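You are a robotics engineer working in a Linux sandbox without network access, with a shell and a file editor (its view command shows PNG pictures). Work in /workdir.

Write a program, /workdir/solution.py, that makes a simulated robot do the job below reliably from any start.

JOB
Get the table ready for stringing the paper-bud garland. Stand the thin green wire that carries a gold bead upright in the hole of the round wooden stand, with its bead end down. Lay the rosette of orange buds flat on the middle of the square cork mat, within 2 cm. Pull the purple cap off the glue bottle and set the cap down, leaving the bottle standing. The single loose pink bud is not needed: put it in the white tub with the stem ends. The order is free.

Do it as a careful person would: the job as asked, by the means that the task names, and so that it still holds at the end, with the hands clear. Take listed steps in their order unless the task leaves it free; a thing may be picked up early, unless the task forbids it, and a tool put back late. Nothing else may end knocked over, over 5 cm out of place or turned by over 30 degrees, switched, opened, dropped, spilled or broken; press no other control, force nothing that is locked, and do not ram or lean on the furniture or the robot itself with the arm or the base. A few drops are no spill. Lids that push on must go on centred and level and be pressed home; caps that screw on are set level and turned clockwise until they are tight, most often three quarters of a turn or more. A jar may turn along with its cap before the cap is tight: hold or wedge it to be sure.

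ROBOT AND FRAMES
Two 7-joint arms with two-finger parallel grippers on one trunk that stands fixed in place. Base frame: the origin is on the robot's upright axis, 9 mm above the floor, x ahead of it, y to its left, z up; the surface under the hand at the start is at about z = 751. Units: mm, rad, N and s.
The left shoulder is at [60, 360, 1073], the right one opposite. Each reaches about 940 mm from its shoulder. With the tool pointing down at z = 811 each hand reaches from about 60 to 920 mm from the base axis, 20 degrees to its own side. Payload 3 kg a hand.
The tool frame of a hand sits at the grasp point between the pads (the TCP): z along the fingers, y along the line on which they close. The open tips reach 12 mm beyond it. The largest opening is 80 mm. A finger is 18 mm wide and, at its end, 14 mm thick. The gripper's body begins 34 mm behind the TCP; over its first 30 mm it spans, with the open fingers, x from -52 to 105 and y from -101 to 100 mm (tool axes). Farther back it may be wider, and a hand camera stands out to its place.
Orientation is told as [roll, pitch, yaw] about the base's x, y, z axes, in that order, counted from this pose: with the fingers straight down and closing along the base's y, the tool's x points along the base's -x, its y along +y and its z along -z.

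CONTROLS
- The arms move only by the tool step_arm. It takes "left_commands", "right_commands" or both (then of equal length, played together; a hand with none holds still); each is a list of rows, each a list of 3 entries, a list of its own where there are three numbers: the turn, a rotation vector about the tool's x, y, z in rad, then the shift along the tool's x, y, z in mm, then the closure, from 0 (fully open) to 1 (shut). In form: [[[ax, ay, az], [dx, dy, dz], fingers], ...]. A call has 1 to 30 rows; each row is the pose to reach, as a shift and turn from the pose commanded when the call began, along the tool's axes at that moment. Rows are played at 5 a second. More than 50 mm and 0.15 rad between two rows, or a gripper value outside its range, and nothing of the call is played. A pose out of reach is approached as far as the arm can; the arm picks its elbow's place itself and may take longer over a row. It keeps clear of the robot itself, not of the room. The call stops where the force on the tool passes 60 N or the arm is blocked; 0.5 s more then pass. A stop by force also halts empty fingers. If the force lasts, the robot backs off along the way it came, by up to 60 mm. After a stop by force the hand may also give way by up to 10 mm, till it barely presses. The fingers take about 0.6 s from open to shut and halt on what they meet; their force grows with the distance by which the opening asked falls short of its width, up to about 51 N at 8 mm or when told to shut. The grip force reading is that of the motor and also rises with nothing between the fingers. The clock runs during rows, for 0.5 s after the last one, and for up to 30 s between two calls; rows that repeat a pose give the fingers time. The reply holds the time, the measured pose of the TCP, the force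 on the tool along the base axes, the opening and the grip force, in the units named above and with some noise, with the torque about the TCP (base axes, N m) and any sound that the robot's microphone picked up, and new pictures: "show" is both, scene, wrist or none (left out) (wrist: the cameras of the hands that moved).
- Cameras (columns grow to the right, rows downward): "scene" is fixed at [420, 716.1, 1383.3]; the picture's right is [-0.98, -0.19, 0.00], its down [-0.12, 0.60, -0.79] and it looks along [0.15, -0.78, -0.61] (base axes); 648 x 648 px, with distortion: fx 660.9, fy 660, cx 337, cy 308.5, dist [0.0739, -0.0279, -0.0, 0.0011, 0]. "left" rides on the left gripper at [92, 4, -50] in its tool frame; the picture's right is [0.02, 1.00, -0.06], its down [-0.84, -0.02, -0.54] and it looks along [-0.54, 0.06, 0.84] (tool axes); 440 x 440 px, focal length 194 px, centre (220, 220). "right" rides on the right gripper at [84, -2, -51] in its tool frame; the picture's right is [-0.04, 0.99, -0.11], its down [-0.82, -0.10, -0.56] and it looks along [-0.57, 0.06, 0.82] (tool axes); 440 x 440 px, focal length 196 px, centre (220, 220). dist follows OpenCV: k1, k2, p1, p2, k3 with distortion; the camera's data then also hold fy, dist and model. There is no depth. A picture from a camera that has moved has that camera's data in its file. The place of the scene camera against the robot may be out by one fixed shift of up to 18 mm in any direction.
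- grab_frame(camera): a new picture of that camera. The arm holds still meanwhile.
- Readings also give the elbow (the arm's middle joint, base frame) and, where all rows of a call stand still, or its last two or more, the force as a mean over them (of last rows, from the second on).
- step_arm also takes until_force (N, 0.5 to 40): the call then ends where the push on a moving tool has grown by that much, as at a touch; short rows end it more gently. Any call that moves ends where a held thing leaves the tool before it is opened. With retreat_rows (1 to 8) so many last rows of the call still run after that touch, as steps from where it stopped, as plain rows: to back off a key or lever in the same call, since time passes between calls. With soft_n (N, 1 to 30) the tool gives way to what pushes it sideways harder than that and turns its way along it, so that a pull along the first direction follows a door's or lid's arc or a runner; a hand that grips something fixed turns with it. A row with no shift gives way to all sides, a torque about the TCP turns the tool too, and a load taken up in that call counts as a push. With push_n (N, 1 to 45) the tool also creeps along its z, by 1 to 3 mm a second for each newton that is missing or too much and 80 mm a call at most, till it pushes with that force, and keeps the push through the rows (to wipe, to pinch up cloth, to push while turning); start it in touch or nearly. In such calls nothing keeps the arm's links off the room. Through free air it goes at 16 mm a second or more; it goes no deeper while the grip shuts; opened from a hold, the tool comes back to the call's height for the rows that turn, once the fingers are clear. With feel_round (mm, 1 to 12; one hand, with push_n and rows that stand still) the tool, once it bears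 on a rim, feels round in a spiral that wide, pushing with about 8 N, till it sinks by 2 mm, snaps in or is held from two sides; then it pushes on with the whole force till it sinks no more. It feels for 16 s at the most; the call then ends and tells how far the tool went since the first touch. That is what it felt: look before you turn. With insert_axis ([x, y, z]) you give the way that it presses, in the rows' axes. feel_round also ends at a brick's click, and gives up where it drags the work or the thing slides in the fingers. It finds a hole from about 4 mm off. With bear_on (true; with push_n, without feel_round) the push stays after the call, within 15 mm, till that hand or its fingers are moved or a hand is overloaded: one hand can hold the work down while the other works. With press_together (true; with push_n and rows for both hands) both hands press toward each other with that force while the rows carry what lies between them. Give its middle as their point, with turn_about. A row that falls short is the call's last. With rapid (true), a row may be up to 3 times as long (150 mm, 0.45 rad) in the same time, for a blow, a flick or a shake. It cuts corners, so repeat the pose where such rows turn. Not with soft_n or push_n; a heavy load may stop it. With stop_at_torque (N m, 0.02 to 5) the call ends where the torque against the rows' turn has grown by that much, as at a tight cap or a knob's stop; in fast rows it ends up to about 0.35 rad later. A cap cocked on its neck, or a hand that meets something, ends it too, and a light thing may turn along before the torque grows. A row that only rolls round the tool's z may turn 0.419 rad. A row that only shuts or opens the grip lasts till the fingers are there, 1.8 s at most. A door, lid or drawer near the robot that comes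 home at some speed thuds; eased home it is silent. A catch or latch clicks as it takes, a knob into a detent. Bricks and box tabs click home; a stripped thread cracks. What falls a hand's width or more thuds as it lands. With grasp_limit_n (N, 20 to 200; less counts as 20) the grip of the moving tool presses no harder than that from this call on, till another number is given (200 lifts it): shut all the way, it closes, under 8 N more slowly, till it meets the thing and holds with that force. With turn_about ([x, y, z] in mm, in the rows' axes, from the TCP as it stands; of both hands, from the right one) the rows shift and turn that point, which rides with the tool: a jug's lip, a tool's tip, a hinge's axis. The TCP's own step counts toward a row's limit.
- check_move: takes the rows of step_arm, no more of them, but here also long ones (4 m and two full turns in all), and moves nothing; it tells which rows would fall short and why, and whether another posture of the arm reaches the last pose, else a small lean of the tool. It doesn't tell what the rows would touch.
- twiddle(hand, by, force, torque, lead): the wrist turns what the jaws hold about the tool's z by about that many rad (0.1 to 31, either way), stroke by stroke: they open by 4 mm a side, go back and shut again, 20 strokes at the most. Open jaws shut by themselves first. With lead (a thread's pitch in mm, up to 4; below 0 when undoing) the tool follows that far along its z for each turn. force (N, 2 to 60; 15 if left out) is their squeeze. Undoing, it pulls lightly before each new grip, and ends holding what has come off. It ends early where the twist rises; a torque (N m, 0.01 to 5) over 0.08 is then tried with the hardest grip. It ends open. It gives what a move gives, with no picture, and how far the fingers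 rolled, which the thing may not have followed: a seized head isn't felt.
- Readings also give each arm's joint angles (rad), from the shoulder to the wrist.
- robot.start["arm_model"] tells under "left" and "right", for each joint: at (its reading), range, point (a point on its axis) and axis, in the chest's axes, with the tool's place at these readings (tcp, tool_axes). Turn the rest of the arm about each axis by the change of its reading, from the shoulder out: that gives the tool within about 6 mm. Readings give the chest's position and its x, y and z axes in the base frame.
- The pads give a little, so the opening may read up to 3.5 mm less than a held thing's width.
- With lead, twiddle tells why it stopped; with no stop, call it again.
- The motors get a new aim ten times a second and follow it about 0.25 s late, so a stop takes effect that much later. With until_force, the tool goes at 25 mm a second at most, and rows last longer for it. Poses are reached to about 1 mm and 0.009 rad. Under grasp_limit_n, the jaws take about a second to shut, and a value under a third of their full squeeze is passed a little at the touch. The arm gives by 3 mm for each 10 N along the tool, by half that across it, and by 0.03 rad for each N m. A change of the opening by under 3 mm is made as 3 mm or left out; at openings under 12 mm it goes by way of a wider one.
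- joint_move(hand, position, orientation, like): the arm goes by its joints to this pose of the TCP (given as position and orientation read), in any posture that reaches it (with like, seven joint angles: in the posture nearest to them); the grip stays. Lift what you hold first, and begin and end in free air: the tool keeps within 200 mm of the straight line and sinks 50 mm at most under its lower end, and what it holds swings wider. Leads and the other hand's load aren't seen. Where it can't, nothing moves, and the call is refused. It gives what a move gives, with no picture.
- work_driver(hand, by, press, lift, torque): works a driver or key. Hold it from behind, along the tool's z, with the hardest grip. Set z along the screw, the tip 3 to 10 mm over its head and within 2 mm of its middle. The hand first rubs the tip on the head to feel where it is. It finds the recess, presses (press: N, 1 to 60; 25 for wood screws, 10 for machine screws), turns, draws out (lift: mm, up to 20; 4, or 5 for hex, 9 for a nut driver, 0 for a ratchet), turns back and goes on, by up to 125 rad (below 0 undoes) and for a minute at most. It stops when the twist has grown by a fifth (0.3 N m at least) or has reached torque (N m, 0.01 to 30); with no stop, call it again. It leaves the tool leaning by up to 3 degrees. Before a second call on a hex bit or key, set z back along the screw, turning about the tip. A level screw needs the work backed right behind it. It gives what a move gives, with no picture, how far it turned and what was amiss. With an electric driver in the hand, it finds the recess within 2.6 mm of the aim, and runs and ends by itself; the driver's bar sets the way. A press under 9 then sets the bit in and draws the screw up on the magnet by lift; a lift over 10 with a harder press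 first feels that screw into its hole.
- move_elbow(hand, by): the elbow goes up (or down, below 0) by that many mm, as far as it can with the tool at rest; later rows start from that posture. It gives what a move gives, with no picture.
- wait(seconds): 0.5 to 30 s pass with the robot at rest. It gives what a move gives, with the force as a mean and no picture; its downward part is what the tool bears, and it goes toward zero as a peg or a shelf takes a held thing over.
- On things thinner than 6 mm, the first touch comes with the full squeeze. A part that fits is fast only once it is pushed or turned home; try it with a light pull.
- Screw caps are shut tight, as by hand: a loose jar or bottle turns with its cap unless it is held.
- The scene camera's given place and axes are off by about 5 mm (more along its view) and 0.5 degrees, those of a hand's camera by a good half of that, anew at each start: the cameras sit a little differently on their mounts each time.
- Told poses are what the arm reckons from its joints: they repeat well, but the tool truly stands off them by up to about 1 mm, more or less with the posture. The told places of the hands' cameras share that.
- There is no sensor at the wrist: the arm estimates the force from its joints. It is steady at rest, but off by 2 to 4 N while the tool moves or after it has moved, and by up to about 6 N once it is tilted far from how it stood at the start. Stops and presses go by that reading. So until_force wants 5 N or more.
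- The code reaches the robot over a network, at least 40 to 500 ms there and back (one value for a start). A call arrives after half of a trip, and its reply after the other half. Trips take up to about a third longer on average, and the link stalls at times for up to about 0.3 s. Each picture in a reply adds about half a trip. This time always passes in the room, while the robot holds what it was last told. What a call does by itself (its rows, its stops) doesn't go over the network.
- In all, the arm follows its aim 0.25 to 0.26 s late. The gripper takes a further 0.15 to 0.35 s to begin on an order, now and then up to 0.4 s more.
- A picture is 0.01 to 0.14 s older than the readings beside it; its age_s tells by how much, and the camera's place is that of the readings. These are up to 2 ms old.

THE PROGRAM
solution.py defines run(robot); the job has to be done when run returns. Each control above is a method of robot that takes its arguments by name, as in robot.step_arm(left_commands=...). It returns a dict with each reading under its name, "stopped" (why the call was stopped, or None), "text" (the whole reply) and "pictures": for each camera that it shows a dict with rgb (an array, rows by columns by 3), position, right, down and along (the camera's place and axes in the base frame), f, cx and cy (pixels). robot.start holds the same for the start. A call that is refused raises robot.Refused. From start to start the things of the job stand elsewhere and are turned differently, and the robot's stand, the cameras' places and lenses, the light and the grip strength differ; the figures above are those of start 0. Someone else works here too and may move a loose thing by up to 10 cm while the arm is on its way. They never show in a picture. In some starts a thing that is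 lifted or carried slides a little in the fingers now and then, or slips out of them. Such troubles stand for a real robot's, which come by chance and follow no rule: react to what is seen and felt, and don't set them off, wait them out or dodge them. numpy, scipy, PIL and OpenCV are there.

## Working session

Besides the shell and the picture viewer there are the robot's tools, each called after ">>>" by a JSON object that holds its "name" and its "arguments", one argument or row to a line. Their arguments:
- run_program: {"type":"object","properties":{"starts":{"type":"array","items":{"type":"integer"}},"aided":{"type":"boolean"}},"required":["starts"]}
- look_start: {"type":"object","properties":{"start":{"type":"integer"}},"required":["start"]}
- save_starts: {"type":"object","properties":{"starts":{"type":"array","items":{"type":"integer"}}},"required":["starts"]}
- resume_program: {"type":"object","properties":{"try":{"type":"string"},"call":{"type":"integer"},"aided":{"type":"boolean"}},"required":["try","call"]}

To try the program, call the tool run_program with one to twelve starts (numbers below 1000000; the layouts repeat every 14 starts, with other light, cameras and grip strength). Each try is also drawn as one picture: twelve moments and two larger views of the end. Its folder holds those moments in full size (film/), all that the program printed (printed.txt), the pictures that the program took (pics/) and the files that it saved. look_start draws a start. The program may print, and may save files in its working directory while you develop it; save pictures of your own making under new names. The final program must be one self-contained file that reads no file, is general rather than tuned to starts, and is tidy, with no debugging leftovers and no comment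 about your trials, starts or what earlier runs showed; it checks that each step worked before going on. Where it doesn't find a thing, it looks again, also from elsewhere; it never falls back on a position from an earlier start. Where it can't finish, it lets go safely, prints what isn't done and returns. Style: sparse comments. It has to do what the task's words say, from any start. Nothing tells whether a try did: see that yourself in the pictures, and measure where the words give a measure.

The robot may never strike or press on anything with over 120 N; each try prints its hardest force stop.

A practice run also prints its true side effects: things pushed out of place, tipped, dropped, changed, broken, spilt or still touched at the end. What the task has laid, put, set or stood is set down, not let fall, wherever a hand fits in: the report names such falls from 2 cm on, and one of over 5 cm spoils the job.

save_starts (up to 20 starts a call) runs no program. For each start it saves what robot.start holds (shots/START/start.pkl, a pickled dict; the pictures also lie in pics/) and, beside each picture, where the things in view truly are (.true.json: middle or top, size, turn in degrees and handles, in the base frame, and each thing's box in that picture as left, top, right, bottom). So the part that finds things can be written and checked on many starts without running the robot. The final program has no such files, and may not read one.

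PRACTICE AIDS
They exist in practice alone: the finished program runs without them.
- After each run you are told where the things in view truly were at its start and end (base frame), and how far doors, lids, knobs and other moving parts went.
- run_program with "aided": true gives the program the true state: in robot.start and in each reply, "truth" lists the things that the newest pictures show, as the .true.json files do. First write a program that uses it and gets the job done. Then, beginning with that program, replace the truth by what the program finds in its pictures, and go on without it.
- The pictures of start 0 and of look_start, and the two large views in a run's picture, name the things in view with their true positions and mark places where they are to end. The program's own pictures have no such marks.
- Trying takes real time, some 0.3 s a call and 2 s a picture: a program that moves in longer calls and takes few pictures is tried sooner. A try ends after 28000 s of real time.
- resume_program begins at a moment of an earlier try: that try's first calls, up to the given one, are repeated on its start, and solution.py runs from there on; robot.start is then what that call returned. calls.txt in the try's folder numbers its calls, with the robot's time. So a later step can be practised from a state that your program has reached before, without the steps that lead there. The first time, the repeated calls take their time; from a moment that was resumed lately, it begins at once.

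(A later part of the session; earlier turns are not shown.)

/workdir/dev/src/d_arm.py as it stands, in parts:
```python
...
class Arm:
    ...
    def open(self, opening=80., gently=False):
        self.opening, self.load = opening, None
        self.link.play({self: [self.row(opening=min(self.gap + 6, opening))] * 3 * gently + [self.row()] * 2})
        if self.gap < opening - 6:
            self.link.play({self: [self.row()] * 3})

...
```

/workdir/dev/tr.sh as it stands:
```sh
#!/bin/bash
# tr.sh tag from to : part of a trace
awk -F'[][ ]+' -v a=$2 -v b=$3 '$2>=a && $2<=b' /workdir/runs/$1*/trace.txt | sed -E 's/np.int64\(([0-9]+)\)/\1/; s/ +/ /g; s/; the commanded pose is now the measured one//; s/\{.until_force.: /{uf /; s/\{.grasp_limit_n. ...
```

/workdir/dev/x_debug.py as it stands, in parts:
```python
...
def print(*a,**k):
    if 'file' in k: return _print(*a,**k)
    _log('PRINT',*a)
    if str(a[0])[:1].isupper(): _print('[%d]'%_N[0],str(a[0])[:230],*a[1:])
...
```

>>> {"name": "run_program", "arguments": {
  "starts": [112,114,115,116,117,118,119,120,121,122,123,124],
  "aided": true
}}

```text
start 112: the program ran to its end; ended at 396 s after 218 calls; force stops 0; side effects: none; picture: runs/048_start112/film.png
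truly, at the start (base frame, mm): garland wire middle [477.0, 67.0, 755.0], turned -72.0 degrees; wire stand middle [920.0, -63.0, 765.0], turned 115.0 degrees; bud rosette middle [568.0, -71.0, 755.0], turned -78.0 degrees; cork mat top [670.0, -25.0, 757.0], turned -91.0 degrees; glue bottle middle [809.0, -97.0, 813.0], turned 62.0 degrees; dyed paper bud middle [493.0, 314.0, 754.0], turned -68.0 degrees; white tub middle [713.0, 153.0, 767.0], turned -98.0 degrees; awl middle [618.0, -356.0, 758.0], turned -92.0 degrees; cork mat middle [670.0, -25.0, 754.0], turned -88.0 degrees; glue cap middle [809.0, -97.0, 867.0], turned 62.0 degrees; bud rosette middle [829.0, -200.0, 759.0], turned -92.0 degrees; bud rosette middle [827.0, -266.0, 759.0], turned -75.0 degrees; medium-stemmed paper bud middle [769.0, 307.0, 759.0], turned 57.0 degrees; white card disc middle [744.0, 71.0, 751.0], turned -99.0 degrees; white card disc middle [754.0, 64.0, 752.0], turned -65.0 degrees; long-stemmed paper bud middle [788.0, 290.0, 758.0], turned -17.0 degrees
truly, at the end (base frame, mm): garland wire middle [912.0, -88.0, 826.0], turned 151.0 degrees; wire stand middle [912.0, -88.0, 765.0], turned 113.0 degrees; bud rosette middle [669.0, -25.0, 761.0], turned -89.0 degrees; cork mat top [670.0, -25.0, 757.0], turned -91.0 degrees; glue bottle middle [808.0, -96.0, 813.0], turned 63.0 degrees; dyed paper bud middle [719.0, 142.0, 756.0], turned -66.0 degrees; white tub middle [713.0, 153.0, 767.0], turned -98.0 degrees; awl middle [618.0, -356.0, 758.0], turned -92.0 degrees; glue cap middle [540.0, -241.0, 763.0], turned 63.0 degrees; steel dish middle [686.0, 518.0, 764.0], turned -92.0 degrees
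truly, parts that move: desk fan vanes turns from 0 (shut) to 180 (open) degrees: 0 at the start, 0 to 0 on the way, 0 at the end
[218] The table is ready.

start 114: the program ran to its end; ended at 439 s after 218 calls; force stops 0; side effects: none; picture: runs/048_start114/film.png
truly, at the start (base frame, mm): garland wire middle [465.0, 61.0, 771.0], turned -105.0 degrees; wire stand middle [912.0, -39.0, 780.0], turned 3.0 degrees; bud rosette middle [372.0, -15.0, 771.0], turned 68.0 degrees; cork mat top [672.0, -60.0, 772.0], turned -114.0 degrees; glue bottle middle [717.0, -254.0, 828.0], turned -129.0 degrees; dyed paper bud middle [598.0, 368.0, 769.0], turned 126.0 degrees; white tub middle [729.0, 119.0, 782.0], turned -86.0 degrees; glue cap middle [717.0, -254.0, 882.0], turned -129.0 degrees; awl middle [639.0, -397.0, 774.0], turned -148.0 degrees; cork mat middle [672.0, -60.0, 769.0], turned -111.0 degrees; medium-stemmed paper bud middle [766.0, 272.0, 774.0], turned 55.0 degrees; long-stemmed paper bud middle [785.0, 254.0, 774.0], turned -19.0 degrees; medium-stemmed paper bud middle [789.0, 260.0, 774.0], turned -39.0 degrees; short-stemmed paper bud middle [804.0, 214.0, 775.0], turned -113.0 degrees
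truly, at the end (base frame, mm): garland wire middle [906.0, -61.0, 841.0], turned 107.0 degrees; wire stand middle [906.0, -62.0, 780.0], turned 7.0 degrees; bud rosette middle [671.0, -60.0, 777.0], turned 38.0 degrees; cork mat top [673.0, -60.0, 772.0], turned -114.0 degrees; glue bottle middle [716.0, -257.0, 828.0], turned -129.0 degrees; dyed paper bud middle [722.0, 131.0, 770.0], turned 124.0 degrees; white tub middle [728.0, 119.0, 782.0], turned -86.0 degrees; glue cap middle [520.0, -257.0, 778.0], turned -130.0 degrees; awl middle [640.0, -398.0, 774.0], turned -149.0 degrees; steel dish middle [691.0, 485.0, 779.0], turned -94.0 degrees
truly, parts that move: desk fan vanes turns from 0 (shut) to 180 (open) degrees: 0 at the start, 0 to 0 on the way, 0 at the end; thread drawer slides from 0 (shut) to 300 (open) mm: 0 at the start, 0 to 0 on the way, 0 at the end; paper drawer slides from 0 (shut) to 300 (open) mm: 57.4 at the start, 57.4 to 57.4 on the way, 57.4 at the end; desk fan speed dial turns from 0 (shut) to 120 (open) degrees: 0 at the start, 0 to 0 on the way, 0 at the end
[218] The table is ready.

start 115: the program ran to its end; ended at 253 s after 149 calls; force stops 0; side effects: none; picture: runs/048_start115/film.png
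truly, at the start (base frame, mm): garland wire middle [456.0, 92.0, 769.0], turned -104.0 degrees; wire stand middle [825.0, -27.0, 779.0], turned 11.0 degrees; bud rosette middle [592.0, -114.0, 769.0], turned 45.0 degrees; cork mat top [670.0, 22.0, 771.0], turned -95.0 degrees; glue bottle middle [672.0, -166.0, 827.0], turned -162.0 degrees; dyed paper bud middle [496.0, 396.0, 767.0], turned 109.0 degrees; white tub middle [699.0, 212.0, 781.0], turned -82.0 degrees; glue cap middle [672.0, -166.0, 880.0], turned -162.0 degrees; awl middle [661.0, -308.0, 772.0], turned -85.0 degrees; bud rosette middle [857.0, -191.0, 773.0], turned -68.0 degrees; bud rosette middle [850.0, -126.0, 773.0], turned -85.0 degrees; desk fan vanes middle [1006.0, -232.0, 955.0], turned to 0.0 degrees (shut 0.0, open 180.0); cork mat middle [670.0, 22.0, 768.0], turned -92.0 degrees; steel tray middle [882.0, -156.0, 772.0], turned -85.0 degrees; bud rosette middle [909.0, -121.0, 773.0], turned -51.0 degrees; desk fan speed dial middle [998.0, -227.0, 812.0], turned to 0.0 degrees (shut 0.0, open 120.0)
truly, at the end (base frame, mm): garland wire middle [827.0, -26.0, 839.0], turned 38.0 degrees; wire stand middle [826.0, -26.0, 779.0], turned 11.0 degrees; bud rosette middle [670.0, 22.0, 775.0], turned 58.0 degrees; cork mat top [670.0, 22.0, 771.0], turned -95.0 degrees; glue bottle middle [672.0, -166.0, 827.0], turned -162.0 degrees; dyed paper bud middle [688.0, 203.0, 768.0], turned -142.0 degrees; white tub middle [699.0, 212.0, 781.0], turned -82.0 degrees; steel dish middle [615.0, 568.0, 777.0], turned -85.0 degrees
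truly, parts that move: desk fan vanes turns from 0 (shut) to 180 (open) degrees: 0 at the start, 0 to 0 on the way, 0 at the end; desk fan speed dial turns from 0 (shut) to 120 (open) degrees: 0 at the start, 0 to 0 on the way, 0 at the end
[149] The table is ready.

start 116: the program ran to its end; ended at 389 s after 179 calls; force stops 0; side effects: none; picture: runs/048_start116/film.png
truly, at the start (base frame, mm): garland wire middle [486.0, 53.0, 770.0], turned -86.0 degrees; wire stand middle [915.0, 20.0, 780.0], turned -117.0 degrees; bud rosette middle [449.0, -54.0, 770.0], turned 6.0 degrees; cork mat top [690.0, -24.0, 772.0], turned -98.0 degrees; glue bottle middle [643.0, -230.0, 828.0], turned 83.0 degrees; dyed paper bud middle [601.0, 242.0, 769.0], turned -126.0 degrees; white tub middle [713.0, 152.0, 782.0], turned -90.0 degrees; glue cap middle [643.0, -230.0, 882.0], turned 83.0 degrees; awl middle [661.0, -370.0, 774.0], turned -88.0 degrees; stem end middle [729.0, 154.0, 768.0], turned -7.0 degrees; white card disc middle [740.0, 59.0, 767.0], turned -71.0 degrees; cork mat middle [690.0, -24.0, 769.0], turned -95.0 degrees; white card disc middle [782.0, 90.0, 767.0], turned -88.0 degrees; bud rosette middle [864.0, -265.0, 774.0], turned -71.0 degrees; bud rosette middle [860.0, -199.0, 774.0], turned -88.0 degrees; white card disc middle [809.0, 62.0, 767.0], turned -43.0 degrees
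truly, at the end (base frame, mm): garland wire middle [906.0, 51.0, 841.0], turned 50.0 degrees; wire stand middle [907.0, 51.0, 780.0], turned -115.0 degrees; bud rosette middle [689.0, -24.0, 776.0], turned -22.0 degrees; cork mat top [691.0, -24.0, 772.0], turned -98.0 degrees; glue bottle middle [644.0, -230.0, 828.0], turned 83.0 degrees; dyed paper bud middle [702.0, 146.0, 770.0], turned -149.0 degrees; white tub middle [713.0, 152.0, 782.0], turned -90.0 degrees; steel dish middle [663.0, 506.0, 780.0], turned -88.0 degrees; glue cap middle [539.0, -241.0, 778.0], turned 55.0 degrees; awl middle [661.0, -370.0, 774.0], turned -88.0 degrees
truly, parts that move: desk fan vanes turns from 0 (shut) to 180 (open) degrees: 0 at the start, 0 to 0 on the way, 0 at the end; desk fan speed dial turns from 0 (shut) to 120 (open) degrees: 0 at the start, 0 to 0 on the way, 0 at the end
[179] The table is ready.

start 117: the program ran to its end; ended at 539 s after 285 calls; force stops 0; side effects: none; picture: runs/048_start117/film.png
truly, at the start (base frame, mm): garland wire middle [403.0, 131.0, 772.0], turned -84.0 degrees; wire stand middle [585.0, -78.0, 782.0], turned -19.0 degrees; bud rosette middle [356.0, 35.0, 772.0], turned 160.0 degrees; cork mat top [617.0, 85.0, 774.0], turned -73.0 degrees; glue bottle middle [493.0, -19.0, 830.0], turned -78.0 degrees; dyed paper bud middle [522.0, 290.0, 770.0], turned -30.0 degrees; white tub middle [649.0, 270.0, 784.0], turned -87.0 degrees; glue cap middle [493.0, -19.0, 884.0], turned -78.0 degrees; awl middle [550.0, -247.0, 775.0], turned -88.0 degrees; cork mat middle [617.0, 85.0, 771.0], turned -70.0 degrees; thread drawer middle [461.0, 42.0, 664.0], slid to 36.1 (shut 0.0, open 300.0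); stem end middle [655.0, 255.0, 770.0], turned -125.0 degrees; stem end middle [665.0, 272.0, 770.0], turned -5.0 degrees
truly, at the end (base frame, mm): garland wire middle [585.0, -79.0, 842.0], turned -49.0 degrees; wire stand middle [586.0, -79.0, 782.0], turned -19.0 degrees; bud rosette middle [618.0, 84.0, 778.0], turned -178.0 degrees; cork mat top [617.0, 84.0, 774.0], turned -73.0 degrees; glue bottle middle [491.0, -20.0, 830.0], turned -78.0 degrees; dyed paper bud middle [658.0, 275.0, 772.0], turned 33.0 degrees; white tub middle [649.0, 270.0, 784.0], turned -87.0 degrees; steel dish middle [558.0, 610.0, 781.0], turned -24.0 degrees; medium-stemmed paper bud middle [666.0, 511.0, 776.0], turned -15.0 degrees; long-stemmed paper bud middle [662.0, 539.0, 776.0], turned -137.0 degrees; medium-stemmed paper bud middle [681.0, 488.0, 776.0], turned -44.0 degrees; medium-stemmed paper bud middle [683.0, 508.0, 775.0], turned -32.0 degrees; long-stemmed paper bud middle [697.0, 544.0, 780.0], turned 34.0 degrees; long-stemmed paper bud middle [680.0, 571.0, 777.0], turned 176.0 degrees; awl middle [549.0, -247.0, 775.0], turned -87.0 degrees; long-stemmed paper bud middle [711.0, 435.0, 775.0], turned 11.0 degrees
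truly, parts that move: thread drawer slides from 0 (shut) to 300 (open) mm: 36.1 at the start, 36.1 to 36.1 on the way, 36.1 at the end; desk fan vanes turns from 0 (shut) to 180 (open) degrees: 0 at the start, 0 to 0 on the way, 0 at the end; desk fan speed dial turns from 0 (shut) to 120 (open) degrees: 0 at the start, 0 to 0 on the way, 0 at the end
[125] Could not stand the wire in its hole: the wire has slipped in the fingers.
[153] Could not stand the wire in its hole: the right hand stopped in row 14 (right hand): the held thing left the tool.
[197] Could not stand the wire in its hole: the left hand stopped in row 8 (left hand): the held thing left the tool.
[285] The table is ready.

start 118: the program ran to its end; ended at 415 s after 222 calls; force stops 0; side effects: none; picture: runs/048_start118/film.png
truly, at the start (base frame, mm): garland wire middle [397.0, 49.0, 759.0], turned -74.0 degrees; wire stand middle [686.0, -168.0, 769.0], turned -90.0 degrees; bud rosette middle [448.0, -36.0, 759.0], turned -100.0 degrees; cork mat top [620.0, -48.0, 761.0], turned -107.0 degrees; glue bottle middle [704.0, -327.0, 817.0], turned -87.0 degrees; dyed paper bud middle [526.0, 229.0, 757.0], turned -129.0 degrees; white tub middle [651.0, 140.0, 771.0], turned -83.0 degrees; glue cap middle [704.0, -327.0, 870.0], turned -87.0 degrees; medium-stemmed paper bud middle [687.0, 300.0, 762.0], turned 61.0 degrees; awl middle [644.0, -368.0, 762.0], turned -92.0 degrees; long-stemmed paper bud middle [707.0, 284.0, 762.0], turned -13.0 degrees; short-stemmed paper bud middle [731.0, 247.0, 763.0], turned -107.0 degrees; cork mat middle [620.0, -48.0, 758.0], turned -104.0 degrees; printed card disc middle [730.0, 103.0, 755.0], turned -76.0 degrees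; printed card disc middle [771.0, 142.0, 755.0], turned -56.0 degrees; printed card disc middle [758.0, 103.0, 755.0], turned -88.0 degrees
truly, at the end (base frame, mm): garland wire middle [686.0, -170.0, 829.0], turned -10.0 degrees; wire stand middle [687.0, -169.0, 769.0], turned -90.0 degrees; bud rosette middle [620.0, -47.0, 765.0], turned -89.0 degrees; cork mat top [620.0, -48.0, 761.0], turned -107.0 degrees; glue bottle middle [703.0, -327.0, 817.0], turned -91.0 degrees; dyed paper bud middle [640.0, 133.0, 758.0], turned -143.0 degrees; white tub middle [651.0, 140.0, 771.0], turned -83.0 degrees; steel dish middle [589.0, 504.0, 769.0], turned -88.0 degrees; glue cap middle [480.0, -260.0, 767.0], turned -87.0 degrees; printed card strip middle [609.0, 655.0, 755.0], turned -84.0 degrees; awl middle [643.0, -368.0, 762.0], turned -91.0 degrees; punch button middle [734.0, 584.0, 799.0], slid to -0.0 (shut 0.0, open 8.0)
truly, parts that move: desk fan vanes turns from 0 (shut) to 180 (open) degrees: 0 at the start, 0 to 0 on the way, 0 at the end; punch button slides from 0 (shut) to 8 (open) mm: -0 at the start, -0 to -0 on the way, -0 at the end; thread drawer slides from 0 (shut) to 300 (open) mm: 0 at the start, 0 to 0 on the way, 0 at the end; desk fan speed dial turns from 0 (shut) to 120 (open) degrees: 0 at the start, 0 to 0 on the way, 0 at the end
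[189] Could not put the bottle back: the right hand stopped in row 9 (right hand): the held thing left the tool.
[222] The table is ready.

start 119: the program ran to its end; ended at 284 s after 145 calls; force stops 0; side effects: none; picture: runs/048_start119/film.png
truly, at the start (base frame, mm): garland wire middle [348.0, -32.0, 770.0], turned -99.0 degrees; wire stand middle [793.0, -48.0, 780.0], turned 8.0 degrees; bud rosette middle [403.0, -100.0, 770.0], turned -151.0 degrees; cork mat top [561.0, -119.0, 772.0], turned -74.0 degrees; glue bottle middle [469.0, -207.0, 828.0], turned 87.0 degrees; dyed paper bud middle [451.0, 141.0, 768.0], turned -69.0 degrees; white tub middle [575.0, 59.0, 782.0], turned -66.0 degrees; glue cap middle [469.0, -207.0, 881.0], turned 87.0 degrees; medium-stemmed paper bud middle [626.0, 264.0, 774.0], turned 10.0 degrees; medium-stemmed paper bud middle [650.0, 250.0, 774.0], turned -19.0 degrees; medium-stemmed paper bud middle [634.0, 290.0, 780.0], turned -69.0 degrees; medium-stemmed paper bud middle [643.0, 268.0, 773.0], turned -7.0 degrees; long-stemmed paper bud middle [616.0, 284.0, 774.0], turned -124.0 degrees; long-stemmed paper bud middle [611.0, 287.0, 774.0], turned -111.0 degrees; medium-stemmed paper bud middle [648.0, 274.0, 773.0], turned -11.0 degrees; long-stemmed paper bud middle [654.0, 258.0, 773.0], turned -176.0 degrees
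truly, at the end (base frame, mm): garland wire middle [793.0, -48.0, 840.0], turned 43.0 degrees; wire stand middle [793.0, -48.0, 780.0], turned 8.0 degrees; bud rosette middle [561.0, -118.0, 776.0], turned -29.0 degrees; cork mat top [561.0, -119.0, 772.0], turned -74.0 degrees; glue bottle middle [470.0, -207.0, 828.0], turned 86.0 degrees; dyed paper bud middle [579.0, 48.0, 770.0], turned -66.0 degrees; white tub middle [575.0, 59.0, 782.0], turned -66.0 degrees; awl middle [472.0, -432.0, 773.0], turned -35.0 degrees; steel dish middle [496.0, 417.0, 779.0], turned -58.0 degrees; printed card strip middle [515.0, 578.0, 766.0], turned -82.0 degrees; printed card strip middle [513.0, 633.0, 766.0], turned -89.0 degrees; punch button middle [642.0, 512.0, 810.0], slid to -0.0 (shut 0.0, open 8.0); disc punch middle [657.0, 513.0, 786.0], turned -86.0 degrees; medium-stemmed paper bud middle [626.0, 352.0, 774.0], turned -109.0 degrees; stem tape roll middle [643.0, 613.0, 772.0], turned -86.0 degrees; glue cap middle [560.0, -262.0, 778.0], turned 92.0 degrees
truly, parts that move: desk fan vanes turns from 0 (shut) to 180 (open) degrees: 0 at the start, 0 to 0 on the way, 0 at the end; punch button slides from 0 (shut) to 8 (open) mm: -0 at the start, -0 to -0 on the way, -0 at the end; thread drawer slides from 0 (shut) to 300 (open) mm: 28 at the start, 28 to 28 on the way, 28 at the end
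[145] The table is ready.

start 120: the program ran to its end; ended at 337 s after 152 calls; force stops 0; side effects: none; picture: runs/048_start120/film.png
truly, at the start (base frame, mm): garland wire middle [353.0, 48.0, 770.0], turned -102.0 degrees; wire stand middle [892.0, 59.0, 780.0], turned -121.0 degrees; bud rosette middle [381.0, 126.0, 770.0], turned -54.0 degrees; cork mat top [573.0, -63.0, 772.0], turned -111.0 degrees; glue bottle middle [562.0, -259.0, 828.0], turned 0.0 degrees; dyed paper bud middle [409.0, 233.0, 768.0], turned -37.0 degrees; white tub middle [627.0, 129.0, 782.0], turned -92.0 degrees; glue cap middle [562.0, -259.0, 881.0], turned 0.0 degrees; short-stemmed paper bud middle [649.0, 281.0, 774.0], turned -148.0 degrees; short-stemmed paper bud middle [663.0, 264.0, 774.0], turned 113.0 degrees; short-stemmed paper bud middle [668.0, 271.0, 773.0], turned -59.0 degrees; short-stemmed paper bud middle [680.0, 253.0, 775.0], turned -47.0 degrees; short-stemmed paper bud middle [685.0, 246.0, 774.0], turned 83.0 degrees; long-stemmed paper bud middle [656.0, 325.0, 773.0], turned -54.0 degrees; medium-stemmed paper bud middle [651.0, 350.0, 773.0], turned 20.0 degrees; short-stemmed paper bud middle [690.0, 266.0, 774.0], turned -125.0 degrees
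truly, at the end (base frame, mm): garland wire middle [893.0, 59.0, 840.0], turned 28.0 degrees; wire stand middle [892.0, 59.0, 780.0], turned -121.0 degrees; bud rosette middle [575.0, -63.0, 776.0], turned -79.0 degrees; cork mat top [573.0, -63.0, 772.0], turned -111.0 degrees; glue bottle middle [563.0, -260.0, 828.0], turned 0.0 degrees; dyed paper bud middle [632.0, 116.0, 771.0], turned -65.0 degrees; white tub middle [627.0, 129.0, 782.0], turned -92.0 degrees; awl middle [496.0, -387.0, 773.0], turned -93.0 degrees; steel dish middle [583.0, 485.0, 779.0], turned -93.0 degrees; printed card strip middle [617.0, 634.0, 766.0], turned -89.0 degrees; medium-stemmed paper bud middle [651.0, 350.0, 773.0], turned 20.0 degrees; long-stemmed paper bud middle [656.0, 325.0, 773.0], turned -54.0 degrees; punch button middle [734.0, 552.0, 810.0], slid to -0.0 (shut 0.0, open 8.0); medium-stemmed paper bud middle [663.0, 328.0, 773.0], turned -74.0 degrees
truly, parts that move: desk fan vanes turns from 0 (shut) to 180 (open) degrees: 0 at the start, 0 to 0 on the way, 0 at the end; punch button slides from 0 (shut) to 8 (open) mm: -0 at the start, -0 to -0 on the way, -0 at the end; desk fan speed dial turns from 0 (shut) to 120 (open) degrees: 0 at the start, 0 to 0 on the way, 0 at the end
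[152] The table is ready.

start 121: the program ran to its end; ended at 678 s after 350 calls; force stops 0; side effects: none; picture: runs/048_start121/film.png
truly, at the start (base frame, mm): garland wire middle [455.0, 17.0, 764.0], turned -107.0 degrees; wire stand middle [604.0, -267.0, 774.0], turned -1.0 degrees; bud rosette middle [420.0, -132.0, 764.0], turned -96.0 degrees; cork mat top [630.0, -95.0, 766.0], turned -99.0 degrees; glue bottle middle [520.0, -74.0, 822.0], turned 98.0 degrees; dyed paper bud middle [553.0, 313.0, 763.0], turned 89.0 degrees; white tub middle [675.0, 89.0, 776.0], turned -70.0 degrees; awl middle [562.0, -418.0, 767.0], turned -95.0 degrees; desk fan vanes middle [916.0, -408.0, 951.0], turned to 0.0 degrees (shut 0.0, open 180.0); glue cap middle [520.0, -74.0, 876.0], turned 98.0 degrees; bud rosette middle [777.0, -340.0, 768.0], turned -78.0 degrees; medium-stemmed paper bud middle [751.0, 235.0, 768.0], turned 54.0 degrees; bud rosette middle [782.0, -274.0, 768.0], turned -95.0 degrees; long-stemmed paper bud middle [769.0, 217.0, 767.0], turned -20.0 degrees; medium-stemmed paper bud middle [773.0, 223.0, 768.0], turned -40.0 degrees; medium-stemmed paper bud middle [771.0, 279.0, 768.0], turned -75.0 degrees
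truly, at the end (base frame, mm): garland wire middle [456.0, 19.0, 764.0], turned -110.0 degrees; wire stand middle [604.0, -267.0, 774.0], turned -1.0 degrees; bud rosette middle [633.0, -96.0, 770.0], turned 51.0 degrees; cork mat top [630.0, -95.0, 766.0], turned -99.0 degrees; glue bottle middle [519.0, -76.0, 822.0], turned 97.0 degrees; dyed paper bud middle [682.0, 98.0, 764.0], turned 53.0 degrees; white tub middle [674.0, 89.0, 776.0], turned -70.0 degrees; awl middle [562.0, -418.0, 767.0], turned -95.0 degrees; steel dish middle [680.0, 451.0, 773.0], turned -95.0 degrees
truly, parts that move: desk fan vanes turns from 0 (shut) to 180 (open) degrees: 0 at the start, 0 to 0 on the way, 0 at the end
[175] Could not stand the wire in its hole: the left hand stopped in row 5 (left hand): the arm was blocked (forearm on something outside).
[209] Could not stand the wire in its hole: the left hand stopped in row 5 (left hand): the arm was blocked (forearm on something outside).
[243] Could not stand the wire in its hole: the left hand stopped in row 5 (left hand): the arm was blocked.
[277] Could not stand the wire in its hole: the left hand stopped in row 5 (left hand): the arm was blocked.
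[311] Could not stand the wire in its hole: the left hand stopped in row 5 (left hand): the arm was blocked.
[350] Not done: stand the wire in its hole.

start 122: the program ran to its end; ended at 281 s after 143 calls; force stops 0; side effects: none; picture: runs/048_start122/film.png
truly, at the start (base frame, mm): garland wire middle [479.0, 90.0, 772.0], turned -83.0 degrees; wire stand middle [938.0, 143.0, 782.0], turned 125.0 degrees; bud rosette middle [586.0, 7.0, 772.0], turned 89.0 degrees; cork mat top [687.0, 11.0, 774.0], turned -99.0 degrees; glue bottle middle [612.0, -124.0, 830.0], turned -11.0 degrees; dyed paper bud middle [568.0, 226.0, 771.0], turned 120.0 degrees; white tub middle [709.0, 190.0, 784.0], turned -74.0 degrees; glue cap middle [612.0, -124.0, 884.0], turned -11.0 degrees; awl middle [657.0, -317.0, 775.0], turned -86.0 degrees; stem end middle [724.0, 196.0, 770.0], turned 8.0 degrees; stem end middle [743.0, 180.0, 770.0], turned 110.0 degrees; stem end middle [762.0, 168.0, 770.0], turned 139.0 degrees; white card disc middle [762.0, 147.0, 768.0], turned -86.0 degrees; white card disc middle [766.0, 137.0, 769.0], turned -86.0 degrees; white card disc middle [770.0, 138.0, 770.0], turned -86.0 degrees; printed card disc middle [790.0, 145.0, 769.0], turned -96.0 degrees
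truly, at the end (base frame, mm): garland wire middle [938.0, 143.0, 843.0], turned 50.0 degrees; wire stand middle [938.0, 143.0, 782.0], turned 125.0 degrees; bud rosette middle [687.0, 11.0, 778.0], turned 66.0 degrees; cork mat top [687.0, 11.0, 774.0], turned -99.0 degrees; glue bottle middle [611.0, -124.0, 830.0], turned -11.0 degrees; dyed paper bud middle [700.0, 199.0, 772.0], turned 135.0 degrees; white tub middle [709.0, 190.0, 784.0], turned -74.0 degrees; steel dish middle [630.0, 559.0, 782.0], turned -86.0 degrees
truly, parts that move: desk fan vanes turns from 0 (shut) to 180 (open) degrees: 0 at the start, 0 to 0 on the way, 0 at the end
[143] The table is ready.

start 123: the program ran to its end; ended at 292 s after 141 calls; force stops 0; side effects: none; picture: runs/048_start123/film.png
truly, at the start (base frame, mm): garland wire middle [387.0, 82.0, 764.0], turned -100.0 degrees; wire stand middle [843.0, -60.0, 774.0], turned -76.0 degrees; bud rosette middle [397.0, -120.0, 764.0], turned 109.0 degrees; cork mat top [594.0, 10.0, 766.0], turned -88.0 degrees; glue bottle middle [600.0, -110.0, 822.0], turned -12.0 degrees; dyed paper bud middle [541.0, 341.0, 763.0], turned 50.0 degrees; white tub middle [626.0, 215.0, 776.0], turned -88.0 degrees; glue cap middle [600.0, -110.0, 876.0], turned -12.0 degrees; long-stemmed paper bud middle [703.0, 322.0, 768.0], turned -15.0 degrees; medium-stemmed paper bud middle [707.0, 329.0, 768.0], turned -35.0 degrees; medium-stemmed paper bud middle [700.0, 384.0, 768.0], turned -70.0 degrees; medium-stemmed paper bud middle [696.0, 411.0, 768.0], turned -41.0 degrees; long-stemmed paper bud middle [709.0, 386.0, 768.0], turned 133.0 degrees; printed card disc middle [654.0, 126.0,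 761.0], turned -47.0 degrees; short-stemmed paper bud middle [747.0, 288.0, 768.0], turned -20.0 degrees; desk fan vanes middle [905.0, -287.0, 951.0], turned to 0.0 degrees (shut 0.0, open 180.0)
truly, at the end (base frame, mm): garland wire middle [844.0, -59.0, 835.0], turned 48.0 degrees; wire stand middle [844.0, -59.0, 774.0], turned -76.0 degrees; bud rosette middle [594.0, 9.0, 770.0], turned 139.0 degrees; cork mat top [594.0, 9.0, 766.0], turned -88.0 degrees; glue bottle middle [600.0, -109.0, 822.0], turned -12.0 degrees; dyed paper bud middle [634.0, 222.0, 764.0], turned 34.0 degrees; white tub middle [626.0, 215.0, 776.0], turned -88.0 degrees; steel dish middle [594.0, 547.0, 774.0], turned -90.0 degrees; awl middle [554.0, -329.0, 768.0], turned -90.0 degrees; printed card strip middle [620.0, 697.0, 761.0], turned -86.0 degrees; medium-stemmed paper bud middle [696.0, 411.0, 768.0], turned -41.0 degrees; paper drawer middle [486.0, 598.0, 657.0], slid to 0.0 (shut 0.0, open 300.0)
truly, parts that move: desk fan vanes turns from 0 (shut) to 180 (open) degrees: 0 at the start, 0 to 0 on the way, 0 at the end; paper drawer slides from 0 (shut) to 300 (open) mm: 0 at the start, 0 to 0 on the way, 0 at the end; thread drawer slides from 0 (shut) to 300 (open) mm: 0 at the start, 0 to 0 on the way, 0 at the end
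[141] The table is ready.

start 124: the program ran to its end; ended at 397 s after 228 calls; force stops 1, the hardest at 152 N; side effects: none; picture: runs/048_start124/film.png
truly, at the start (base frame, mm): garland wire middle [464.0, 136.0, 765.0], turned -89.0 degrees; wire stand middle [851.0, 52.0, 775.0], turned -100.0 degrees; bud rosette middle [443.0, 11.0, 765.0], turned 97.0 degrees; cork mat top [658.0, 70.0, 767.0], turned -76.0 degrees; glue bottle middle [752.0, -287.0, 823.0], turned 159.0 degrees; dyed paper bud middle [394.0, 450.0, 763.0], turned 47.0 degrees; white tub middle [673.0, 289.0, 777.0], turned -93.0 degrees; glue cap middle [752.0, -287.0, 877.0], turned 159.0 degrees; awl middle [661.0, -258.0, 768.0], turned -84.0 degrees; bud rosette middle [854.0, -137.0, 769.0], turned -67.0 degrees; desk fan vanes middle [1005.0, -175.0, 952.0], turned to 0.0 degrees (shut 0.0, open 180.0); bud rosette middle [846.0, -72.0, 769.0], turned -84.0 degrees; medium-stemmed paper bud middle [712.0, 421.0, 768.0], turned 66.0 degrees; cork mat middle [658.0, 70.0, 764.0], turned -73.0 degrees; long-stemmed paper bud middle [733.0, 406.0, 768.0], turned -8.0 degrees; steel tray middle [880.0, -101.0, 768.0], turned -84.0 degrees
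truly, at the end (base frame, mm): garland wire middle [851.0, 52.0, 835.0], turned 51.0 degrees; wire stand middle [851.0, 52.0, 775.0], turned -100.0 degrees; bud rosette middle [656.0, 68.0, 771.0], turned 91.0 degrees; cork mat top [658.0, 70.0, 767.0], turned -76.0 degrees; glue bottle middle [753.0, -288.0, 823.0], turned 159.0 degrees; dyed paper bud middle [684.0, 294.0, 765.0], turned 27.0 degrees; white tub middle [674.0, 289.0, 777.0], turned -93.0 degrees; steel dish middle [598.0, 617.0, 775.0], turned -84.0 degrees; medium-stemmed paper bud middle [715.0, 494.0, 769.0], turned -34.0 degrees
truly, parts that move: desk fan vanes turns from 0 (shut) to 180 (open) degrees: 0 at the start, 0 to 0 on the way, 0 at the end; paper drawer slides from 0 (shut) to 300 (open) mm: 0 at the start, 0 to 0 on the way, 0 at the end; desk fan speed dial turns from 0 (shut) to 120 (open) degrees: 0 at the start, 0 to 0 on the way, 0 at the end
[59] Could not lay the rosette on the mat: the rosette did not come up with the fingers.
[157] Could not stand the wire in its hole: the left hand stopped in row 5 (left hand): the force on the tool passed its limit at 152 N (the readings are from after the stop).
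[228] The table is ready.
```

```bash
cd /workdir; Q=' &' dev/tr.sh 048_start124 148 161 190 | grep -v "truth [^w]"; echo; Q=' &' dev/tr.sh 048_start121 158 177 190| grep -v "truth [^w]" | tail -18
```

```text
148 l 6 [ 720.2 168.9 1112.2] gap 80.1 0.1 F [-1.2 -0.5 -0.5]  q [ 0. 0.5 0.3 1.2 -0.1 1.5 0.4] 
148 r 6 [ 720.4 -169.5 1111. ] gap 79.6 0.1 F [-0.5 0.8 -0.4]  q [ 0. 0.5 0.4 1.2 -0.2 1.5 0.4] 
151 l 12 [ 390.6 501.3 1081.3] gap 80.1 0.0 F [-2. -1.4 -1.2]  q [-0.4 -0.6 -0. 2.6 -0. 1.1 -0.4] 
151 r 12 [ 388.9 -499.7 1080.8] gap 79.6 0.0 F [ 0.3 0.7 -0.4]  q [-0.4 -0.6 0. 2.6 0. 1.1 -0.4] 
151 < locate mat ([656.2, 70.4], 14.7, 0, 0.98) (0.2s)
151 < locate tub ([672.2, 288.3], 88.0, 0, 0.91) (0.4s)
151 < locate stand ([848.1, 52.3], 0.0, 0, 1.0) (0.2s)
151 < locate bottle ([641.0, -99.9], 0.0, 0, 0.88) (0.2s)
151 < locate rosette ([654.1, 67.6], 3.4, 6, 1.0) (0.1s)
151 < locate bud ([671.2, 287.5], 24.3, 3, 1.0) (0.1s)
151 < locate wire ([504.9, 136.1], 0.0, 0, 1.0) (0.0s)
151 < locate cap ([540.0, -139.8], 0.0, 0, 1.0) (0.0s)
151 >> stand_wire
151 < taking_plan left ('left', 16.2, 0, [0.6, 0.1, -0.1, 2.4, 0.0, 0.6, 0.4]) (0.1s)
151 < slant_plan left wire ('left', 16.2, 0, [0.6, 0.1, -0.1, 2.4, 0.0, 0.6, 0.4]) (0.1s)
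151 < threading_plan left wire ('left', 10.8, 13, [0.3, 0.9, 0.0, 1.5, 2.4, 0.5, 0.6]) (0.2s)
151 < taking_plan right ('right', 14.2, 0, [0.8, 0.5, 0.0, 1.7, -0.0, 0.9, 0.9]) (0.1s)
151 < slant_plan right wire ('right', 14.2, 0, [0.8, 0.5, 0.0, 1.7, -0.0, 0.9, 0.9]) (0.1s)
151 < threading_plan right wire None (0.1s)
151 < taking_plan left ('left', 16.2, 0, [0.6, 0.1, -0.1, 2.4, 0.0, 0.6, 0.4]) (0.1s)
151 < slant_plan left wire ('left', 16.2, 0, [0.6, 0.1, -0.1, 2.4, 0.0, 0.6, 0.4]) (0.1s)
152 l 12 [506.2 135.7 912.2] gap 31.9 0.1 F [-1.5 -0.2 0.5]  q [-0. 0.1 0.5 2.4 -0.1 0.6 0.5] 
153 l 2 [505.3 136.6 912.5] gap 31.9 0.1 F [-1.4 -0.3 0.4]  q [-0. 0.1 0.5 2.4 -0.1 0.6 0.5] 
154 < locate wire ([504.9, 135.7], 0.5, 0, 1.0) (0.0s)
155 l 4 [503.7 136.2 822.7] gap 31.9 0.0 F [-0.6 -0.6 0.2]  q [ 0. 0.4 0.4 2.4 -0.3 0.4 0.7] 
156 < locate wire ([505.0, 135.8], 0.5, 0, 1.0) (0.1s)
157 l 5 [496.4 139.8 775.5] gap 31.9 0.1 F [-9.5 1.5 12.6]  q [ 1. 0.6 -0.7 2.4 -1.4 -0.2 1.9] stopped in row 5 (left hand): the force on the tool passed its limit at 152 N (the readings are
157 PRINT Could not stand the wire in its hole: the left hand stopped in row 5 (left hand): the force on the tool passed its limit at 152 N (the readings are from after the stop).
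157 >> recover
158 wait {'seconds': 1} 
159 l 5 [496.9 139.4 775.6] gap 62.0 0.0 F [-2.1 -0.5 1.2]  q [ 1. 0.6 -0.7 2.4 -1.3 -0.2 1.9] 
160 l 4 [481.5 139.1 817.3] gap 62.0 0.1 F [-0.9 0.3 -0.6]  q [ 0.8 0.3 -0.5 2.5 -1.2 -0. 1.7] 
161 l 4 [482.2 138.1 911.7] gap 62.0 0.1 F [-1.9 -0.5 0.7]  q [ 0.7 0. -0.2 2.6 -0.7 0.2 1.1] 
161 >> survey

170 l 19 [ 453.3 -182.1 1142.1] gap 10.9 49.8 F [-2.6 -0.3 1.8]  q [-0.8 -0.5 1.7 2. 1. 0.5 -0.9] 
170 truth wire [443.0, -145.0, 1122.0] -156.0 107 inhand [42.6 0.6 -8.2]
171 l 19 [ 542.9 -152.8 918.4] gap 10.9 49.9 F [-0.7 -2.1 3.4]  q [-1.5 -0.7 2.4 1.8 1.9 0.2 -2.4] 
171 truth wire [552.0, -112.0, 907.0] 180.0 96 inhand [42.7 0.4 -7.5]
172 l 19 [ 549.5 -239.1 864.5] gap 10.9 50.0 F [-2.1 -3. 0.4]  q [-1.2 -1.6 1.9 1.6 0.7 0.1 -2.1] 
172 truth wire [558.0, -241.0, 907.0] 81.0 0 inhand [42.6 0.6 -7.9]
173 l 2 [ 550.8 -237.4 864.2] gap 10.9 49.5 F [-2.4 -3.2 1. ]  q [-1.2 -1.6 1.9 1.6 0.7 0.1 -2.1] 
173 truth wire [559.0, -239.0, 907.0] 81.0 1 inhand [42.7 -0. -8.7]
174 < locate stand ([602.6, -266.3], 0.0, 0, 0.67) (0.2s)
175 l 5 [ 569.9 -254.1 835.6] gap 10.9 50.1 F [-2. -3. 0.1]  q [-1.3 -1.7 1.9 1.5 0.5 0.1 -2. ] stopped in row 5 (left hand): the arm was blocked (forearm on something outside)
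175 truth wire [578.0, -255.0, 878.0] 81.0 0 inhand [42.4 0.1 -8.2]
175 PRINT Could not stand the wire in its hole: the left hand stopped in row 5 (left hand): the arm was blocked (forearm on something outside).
175 >> recover
176 wait {'seconds': 1} 
176 truth wire [578.0, -255.0, 878.0] 81.0 1 inhand [42.3 -0. -8.1]
176 < holds left 1.0 (0.0s)
177 l 4 [ 570.4 -253.4 859.5] gap 10.9 50.0 F [-2.8 -3.4 -0.5]  q [-1.3 -1.6 1.9 1.6 0.4 0.1 -1.9] 
177 truth wire [579.0, -254.0, 902.0] 81.0 0 inhand [42.7 -0.3 -7.8]
```

```bash
cd /workdir && Q=' &' dev/tr.sh 048_start121 100 172 170| grep -E "_plan|>>|^16[5-9] l|locate (bottle|stand)" | grep -v taking_plan | tail -24; cat dev/moves.py; python - <<'E'
import pickle
s=pickle.load(open('/workdir/shots/0/start.pkl','rb'))
for k in s['arm_model']: print(k,s['arm_model'][k]['range'])
E
```

```text
137 < carrying_plan ('left', 28.9, 45, [0.7, 0.6, 0.0, 1.5, 0.1, 1.4, -3.0]) (0.6s)
137 < carrying_plan ('right', 26.6, 36, [0.6, 0.1, 0.0, 2.2, -0.0, 0.8, -1.0]) (0.5s)
137 < carrying_plan ('left', 31.1, 1, [0.7, 0.5, 0.0, 1.6, 0.2, 1.3, -2.5]) (0.7s)
137 < carrying_plan ('left', 28.6, 45, [0.7, 0.6, 0.0, 1.5, 0.1, 1.4, -3.0]) (0.6s)
137 < carrying_plan ('left', 29.5, 45, [0.7, 0.6, 0.0, 1.5, 0.1, 1.4, -3.0]) (0.6s)
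137 >> carry_bottle
137 < carrying_plan ('right', 25.6, 32, [0.6, 0.1, 0.0, 2.2, -0.0, 0.8, -0.5]) (0.5s)
140 < locate bottle ([521.2, -75.2], 0.0, 0, 0.65) (0.0s)
142 < locate bottle ([521.1, -75.4], 0.0, 0, 0.63) (0.0s)
151 < locate bottle ([721.0, -200.2], 0.0, 0, 0.71) (0.0s)
151 >> survey
159 < locate stand ([605.4, -267.1], 0.0, 0, 1.0) (0.2s)
159 < locate bottle ([721.4, -199.5], 0.0, 0, 0.83) (0.1s)
159 < slant_plan left wire ('left', 21.3, 0, [0.6, 0.3, 0.0, 2.2, -0.0, 0.7, 0.4]) (0.1s)
159 < threading_plan left wire ('left', 17.9, 20, [1.0, 0.8, -0.0, 1.6, -1.8, 0.8, -0.8]) (0.1s)
159 < slant_plan right wire ('right', 23.1, 0, [0.8, 0.3, -0.1, 2.2, 0.0, 0.7, 1.0]) (0.1s)
159 < threading_plan right wire ('right', 18.2, 11, [0.4, 0.3, 0.0, 2.5, -2.1, 1.0, -0.3]) (0.1s)
159 < slant_plan left wire ('left', 21.3, 0, [0.6, 0.3, 0.0, 2.2, -0.0, 0.7, 0.4]) (0.1s)
165 l 5 [494.8 5.1 784.6] gap 31.8 0.1 F [-1.5 -1.8 2.5]  q [-1.7 -0.7 2.6 2.2 1.5 0. -0.7] 
166 l 15 {uf 5} [494.9 4.8 775. ] gap 31.8 0.1 F [0.5 0.5 1. ]  q [-1.5 -0.8 2.4 2.1 1.6 0.2 -0.7] TOUCH
167 l 4 {gl 20} [494.9 4.8 775. ] gap 11.3 21.5 F [0.7 0.1 0.3]  q [-1.5 -0.8 2.4 2.1 1.6 0.2 -0.7] 
168 l 4 {gl 200} [494.9 4.8 775. ] gap 10.9 50.0 F [0.6 0.2 0.3]  q [-1.5 -0.8 2.4 2.1 1.6 0.2 -0.7] 
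169 l 5 [494.6 4.8 822.7] gap 10.9 50.1 F [-1.3 0.4 0.3]  q [-1.4 -0.7 2.3 2.2 1.4 0.2 -0.6] 
169 < threading_plan left ('left', 20.4, 20, [1.0, 0.8, -0.0, 1.6, -1.8, 0.8, -0.8]) (0.1s)
import sys,re,glob,numpy as np
for tag in sys.argv[1:]:
  for d in sorted(glob.glob('/workdir/runs/'+tag)):
    last={}; out=[]; hands={}; held={}
    try: L=open(d+'/trace.txt').readlines()
    except: continue
    for l in L:
        m=re.match(r'\[ *(\d+) +\d+\] +truth (\w+) \[([^]]*)\]',l)
        if m:
            p=np.array(eval(m[3])); k=m[2]; h='inhand' in l
            if k in last and not h and not held.get(k) and abs(p[2]-last[k][2])<3 and np.linalg.norm(p-last[k])>35 and k!='cap' and not any(o[1]==k for o in out): out.append((int(m[1]),k,(p-last[k])[:2].tolist()))
            last[k]=p; held[k]=held.get(k) or h
    print(d[14:],out)
left [[-2.86234, 2.86234], [-1.72788, 1.72788], [-2.86234, 2.86234], [0.10472, 3.03687], [-2.86234, 2.86234], [-0.57596, 3.12414], [-3.64774, 2.07694]]
right [[-2.86234, 2.86234], [-1.72788, 1.72788], [-2.86234, 2.86234], [0.10472, 3.03687], [-2.86234, 2.86234], [-0.57596, 3.12414], [-3.64774, 2.07694]]
```

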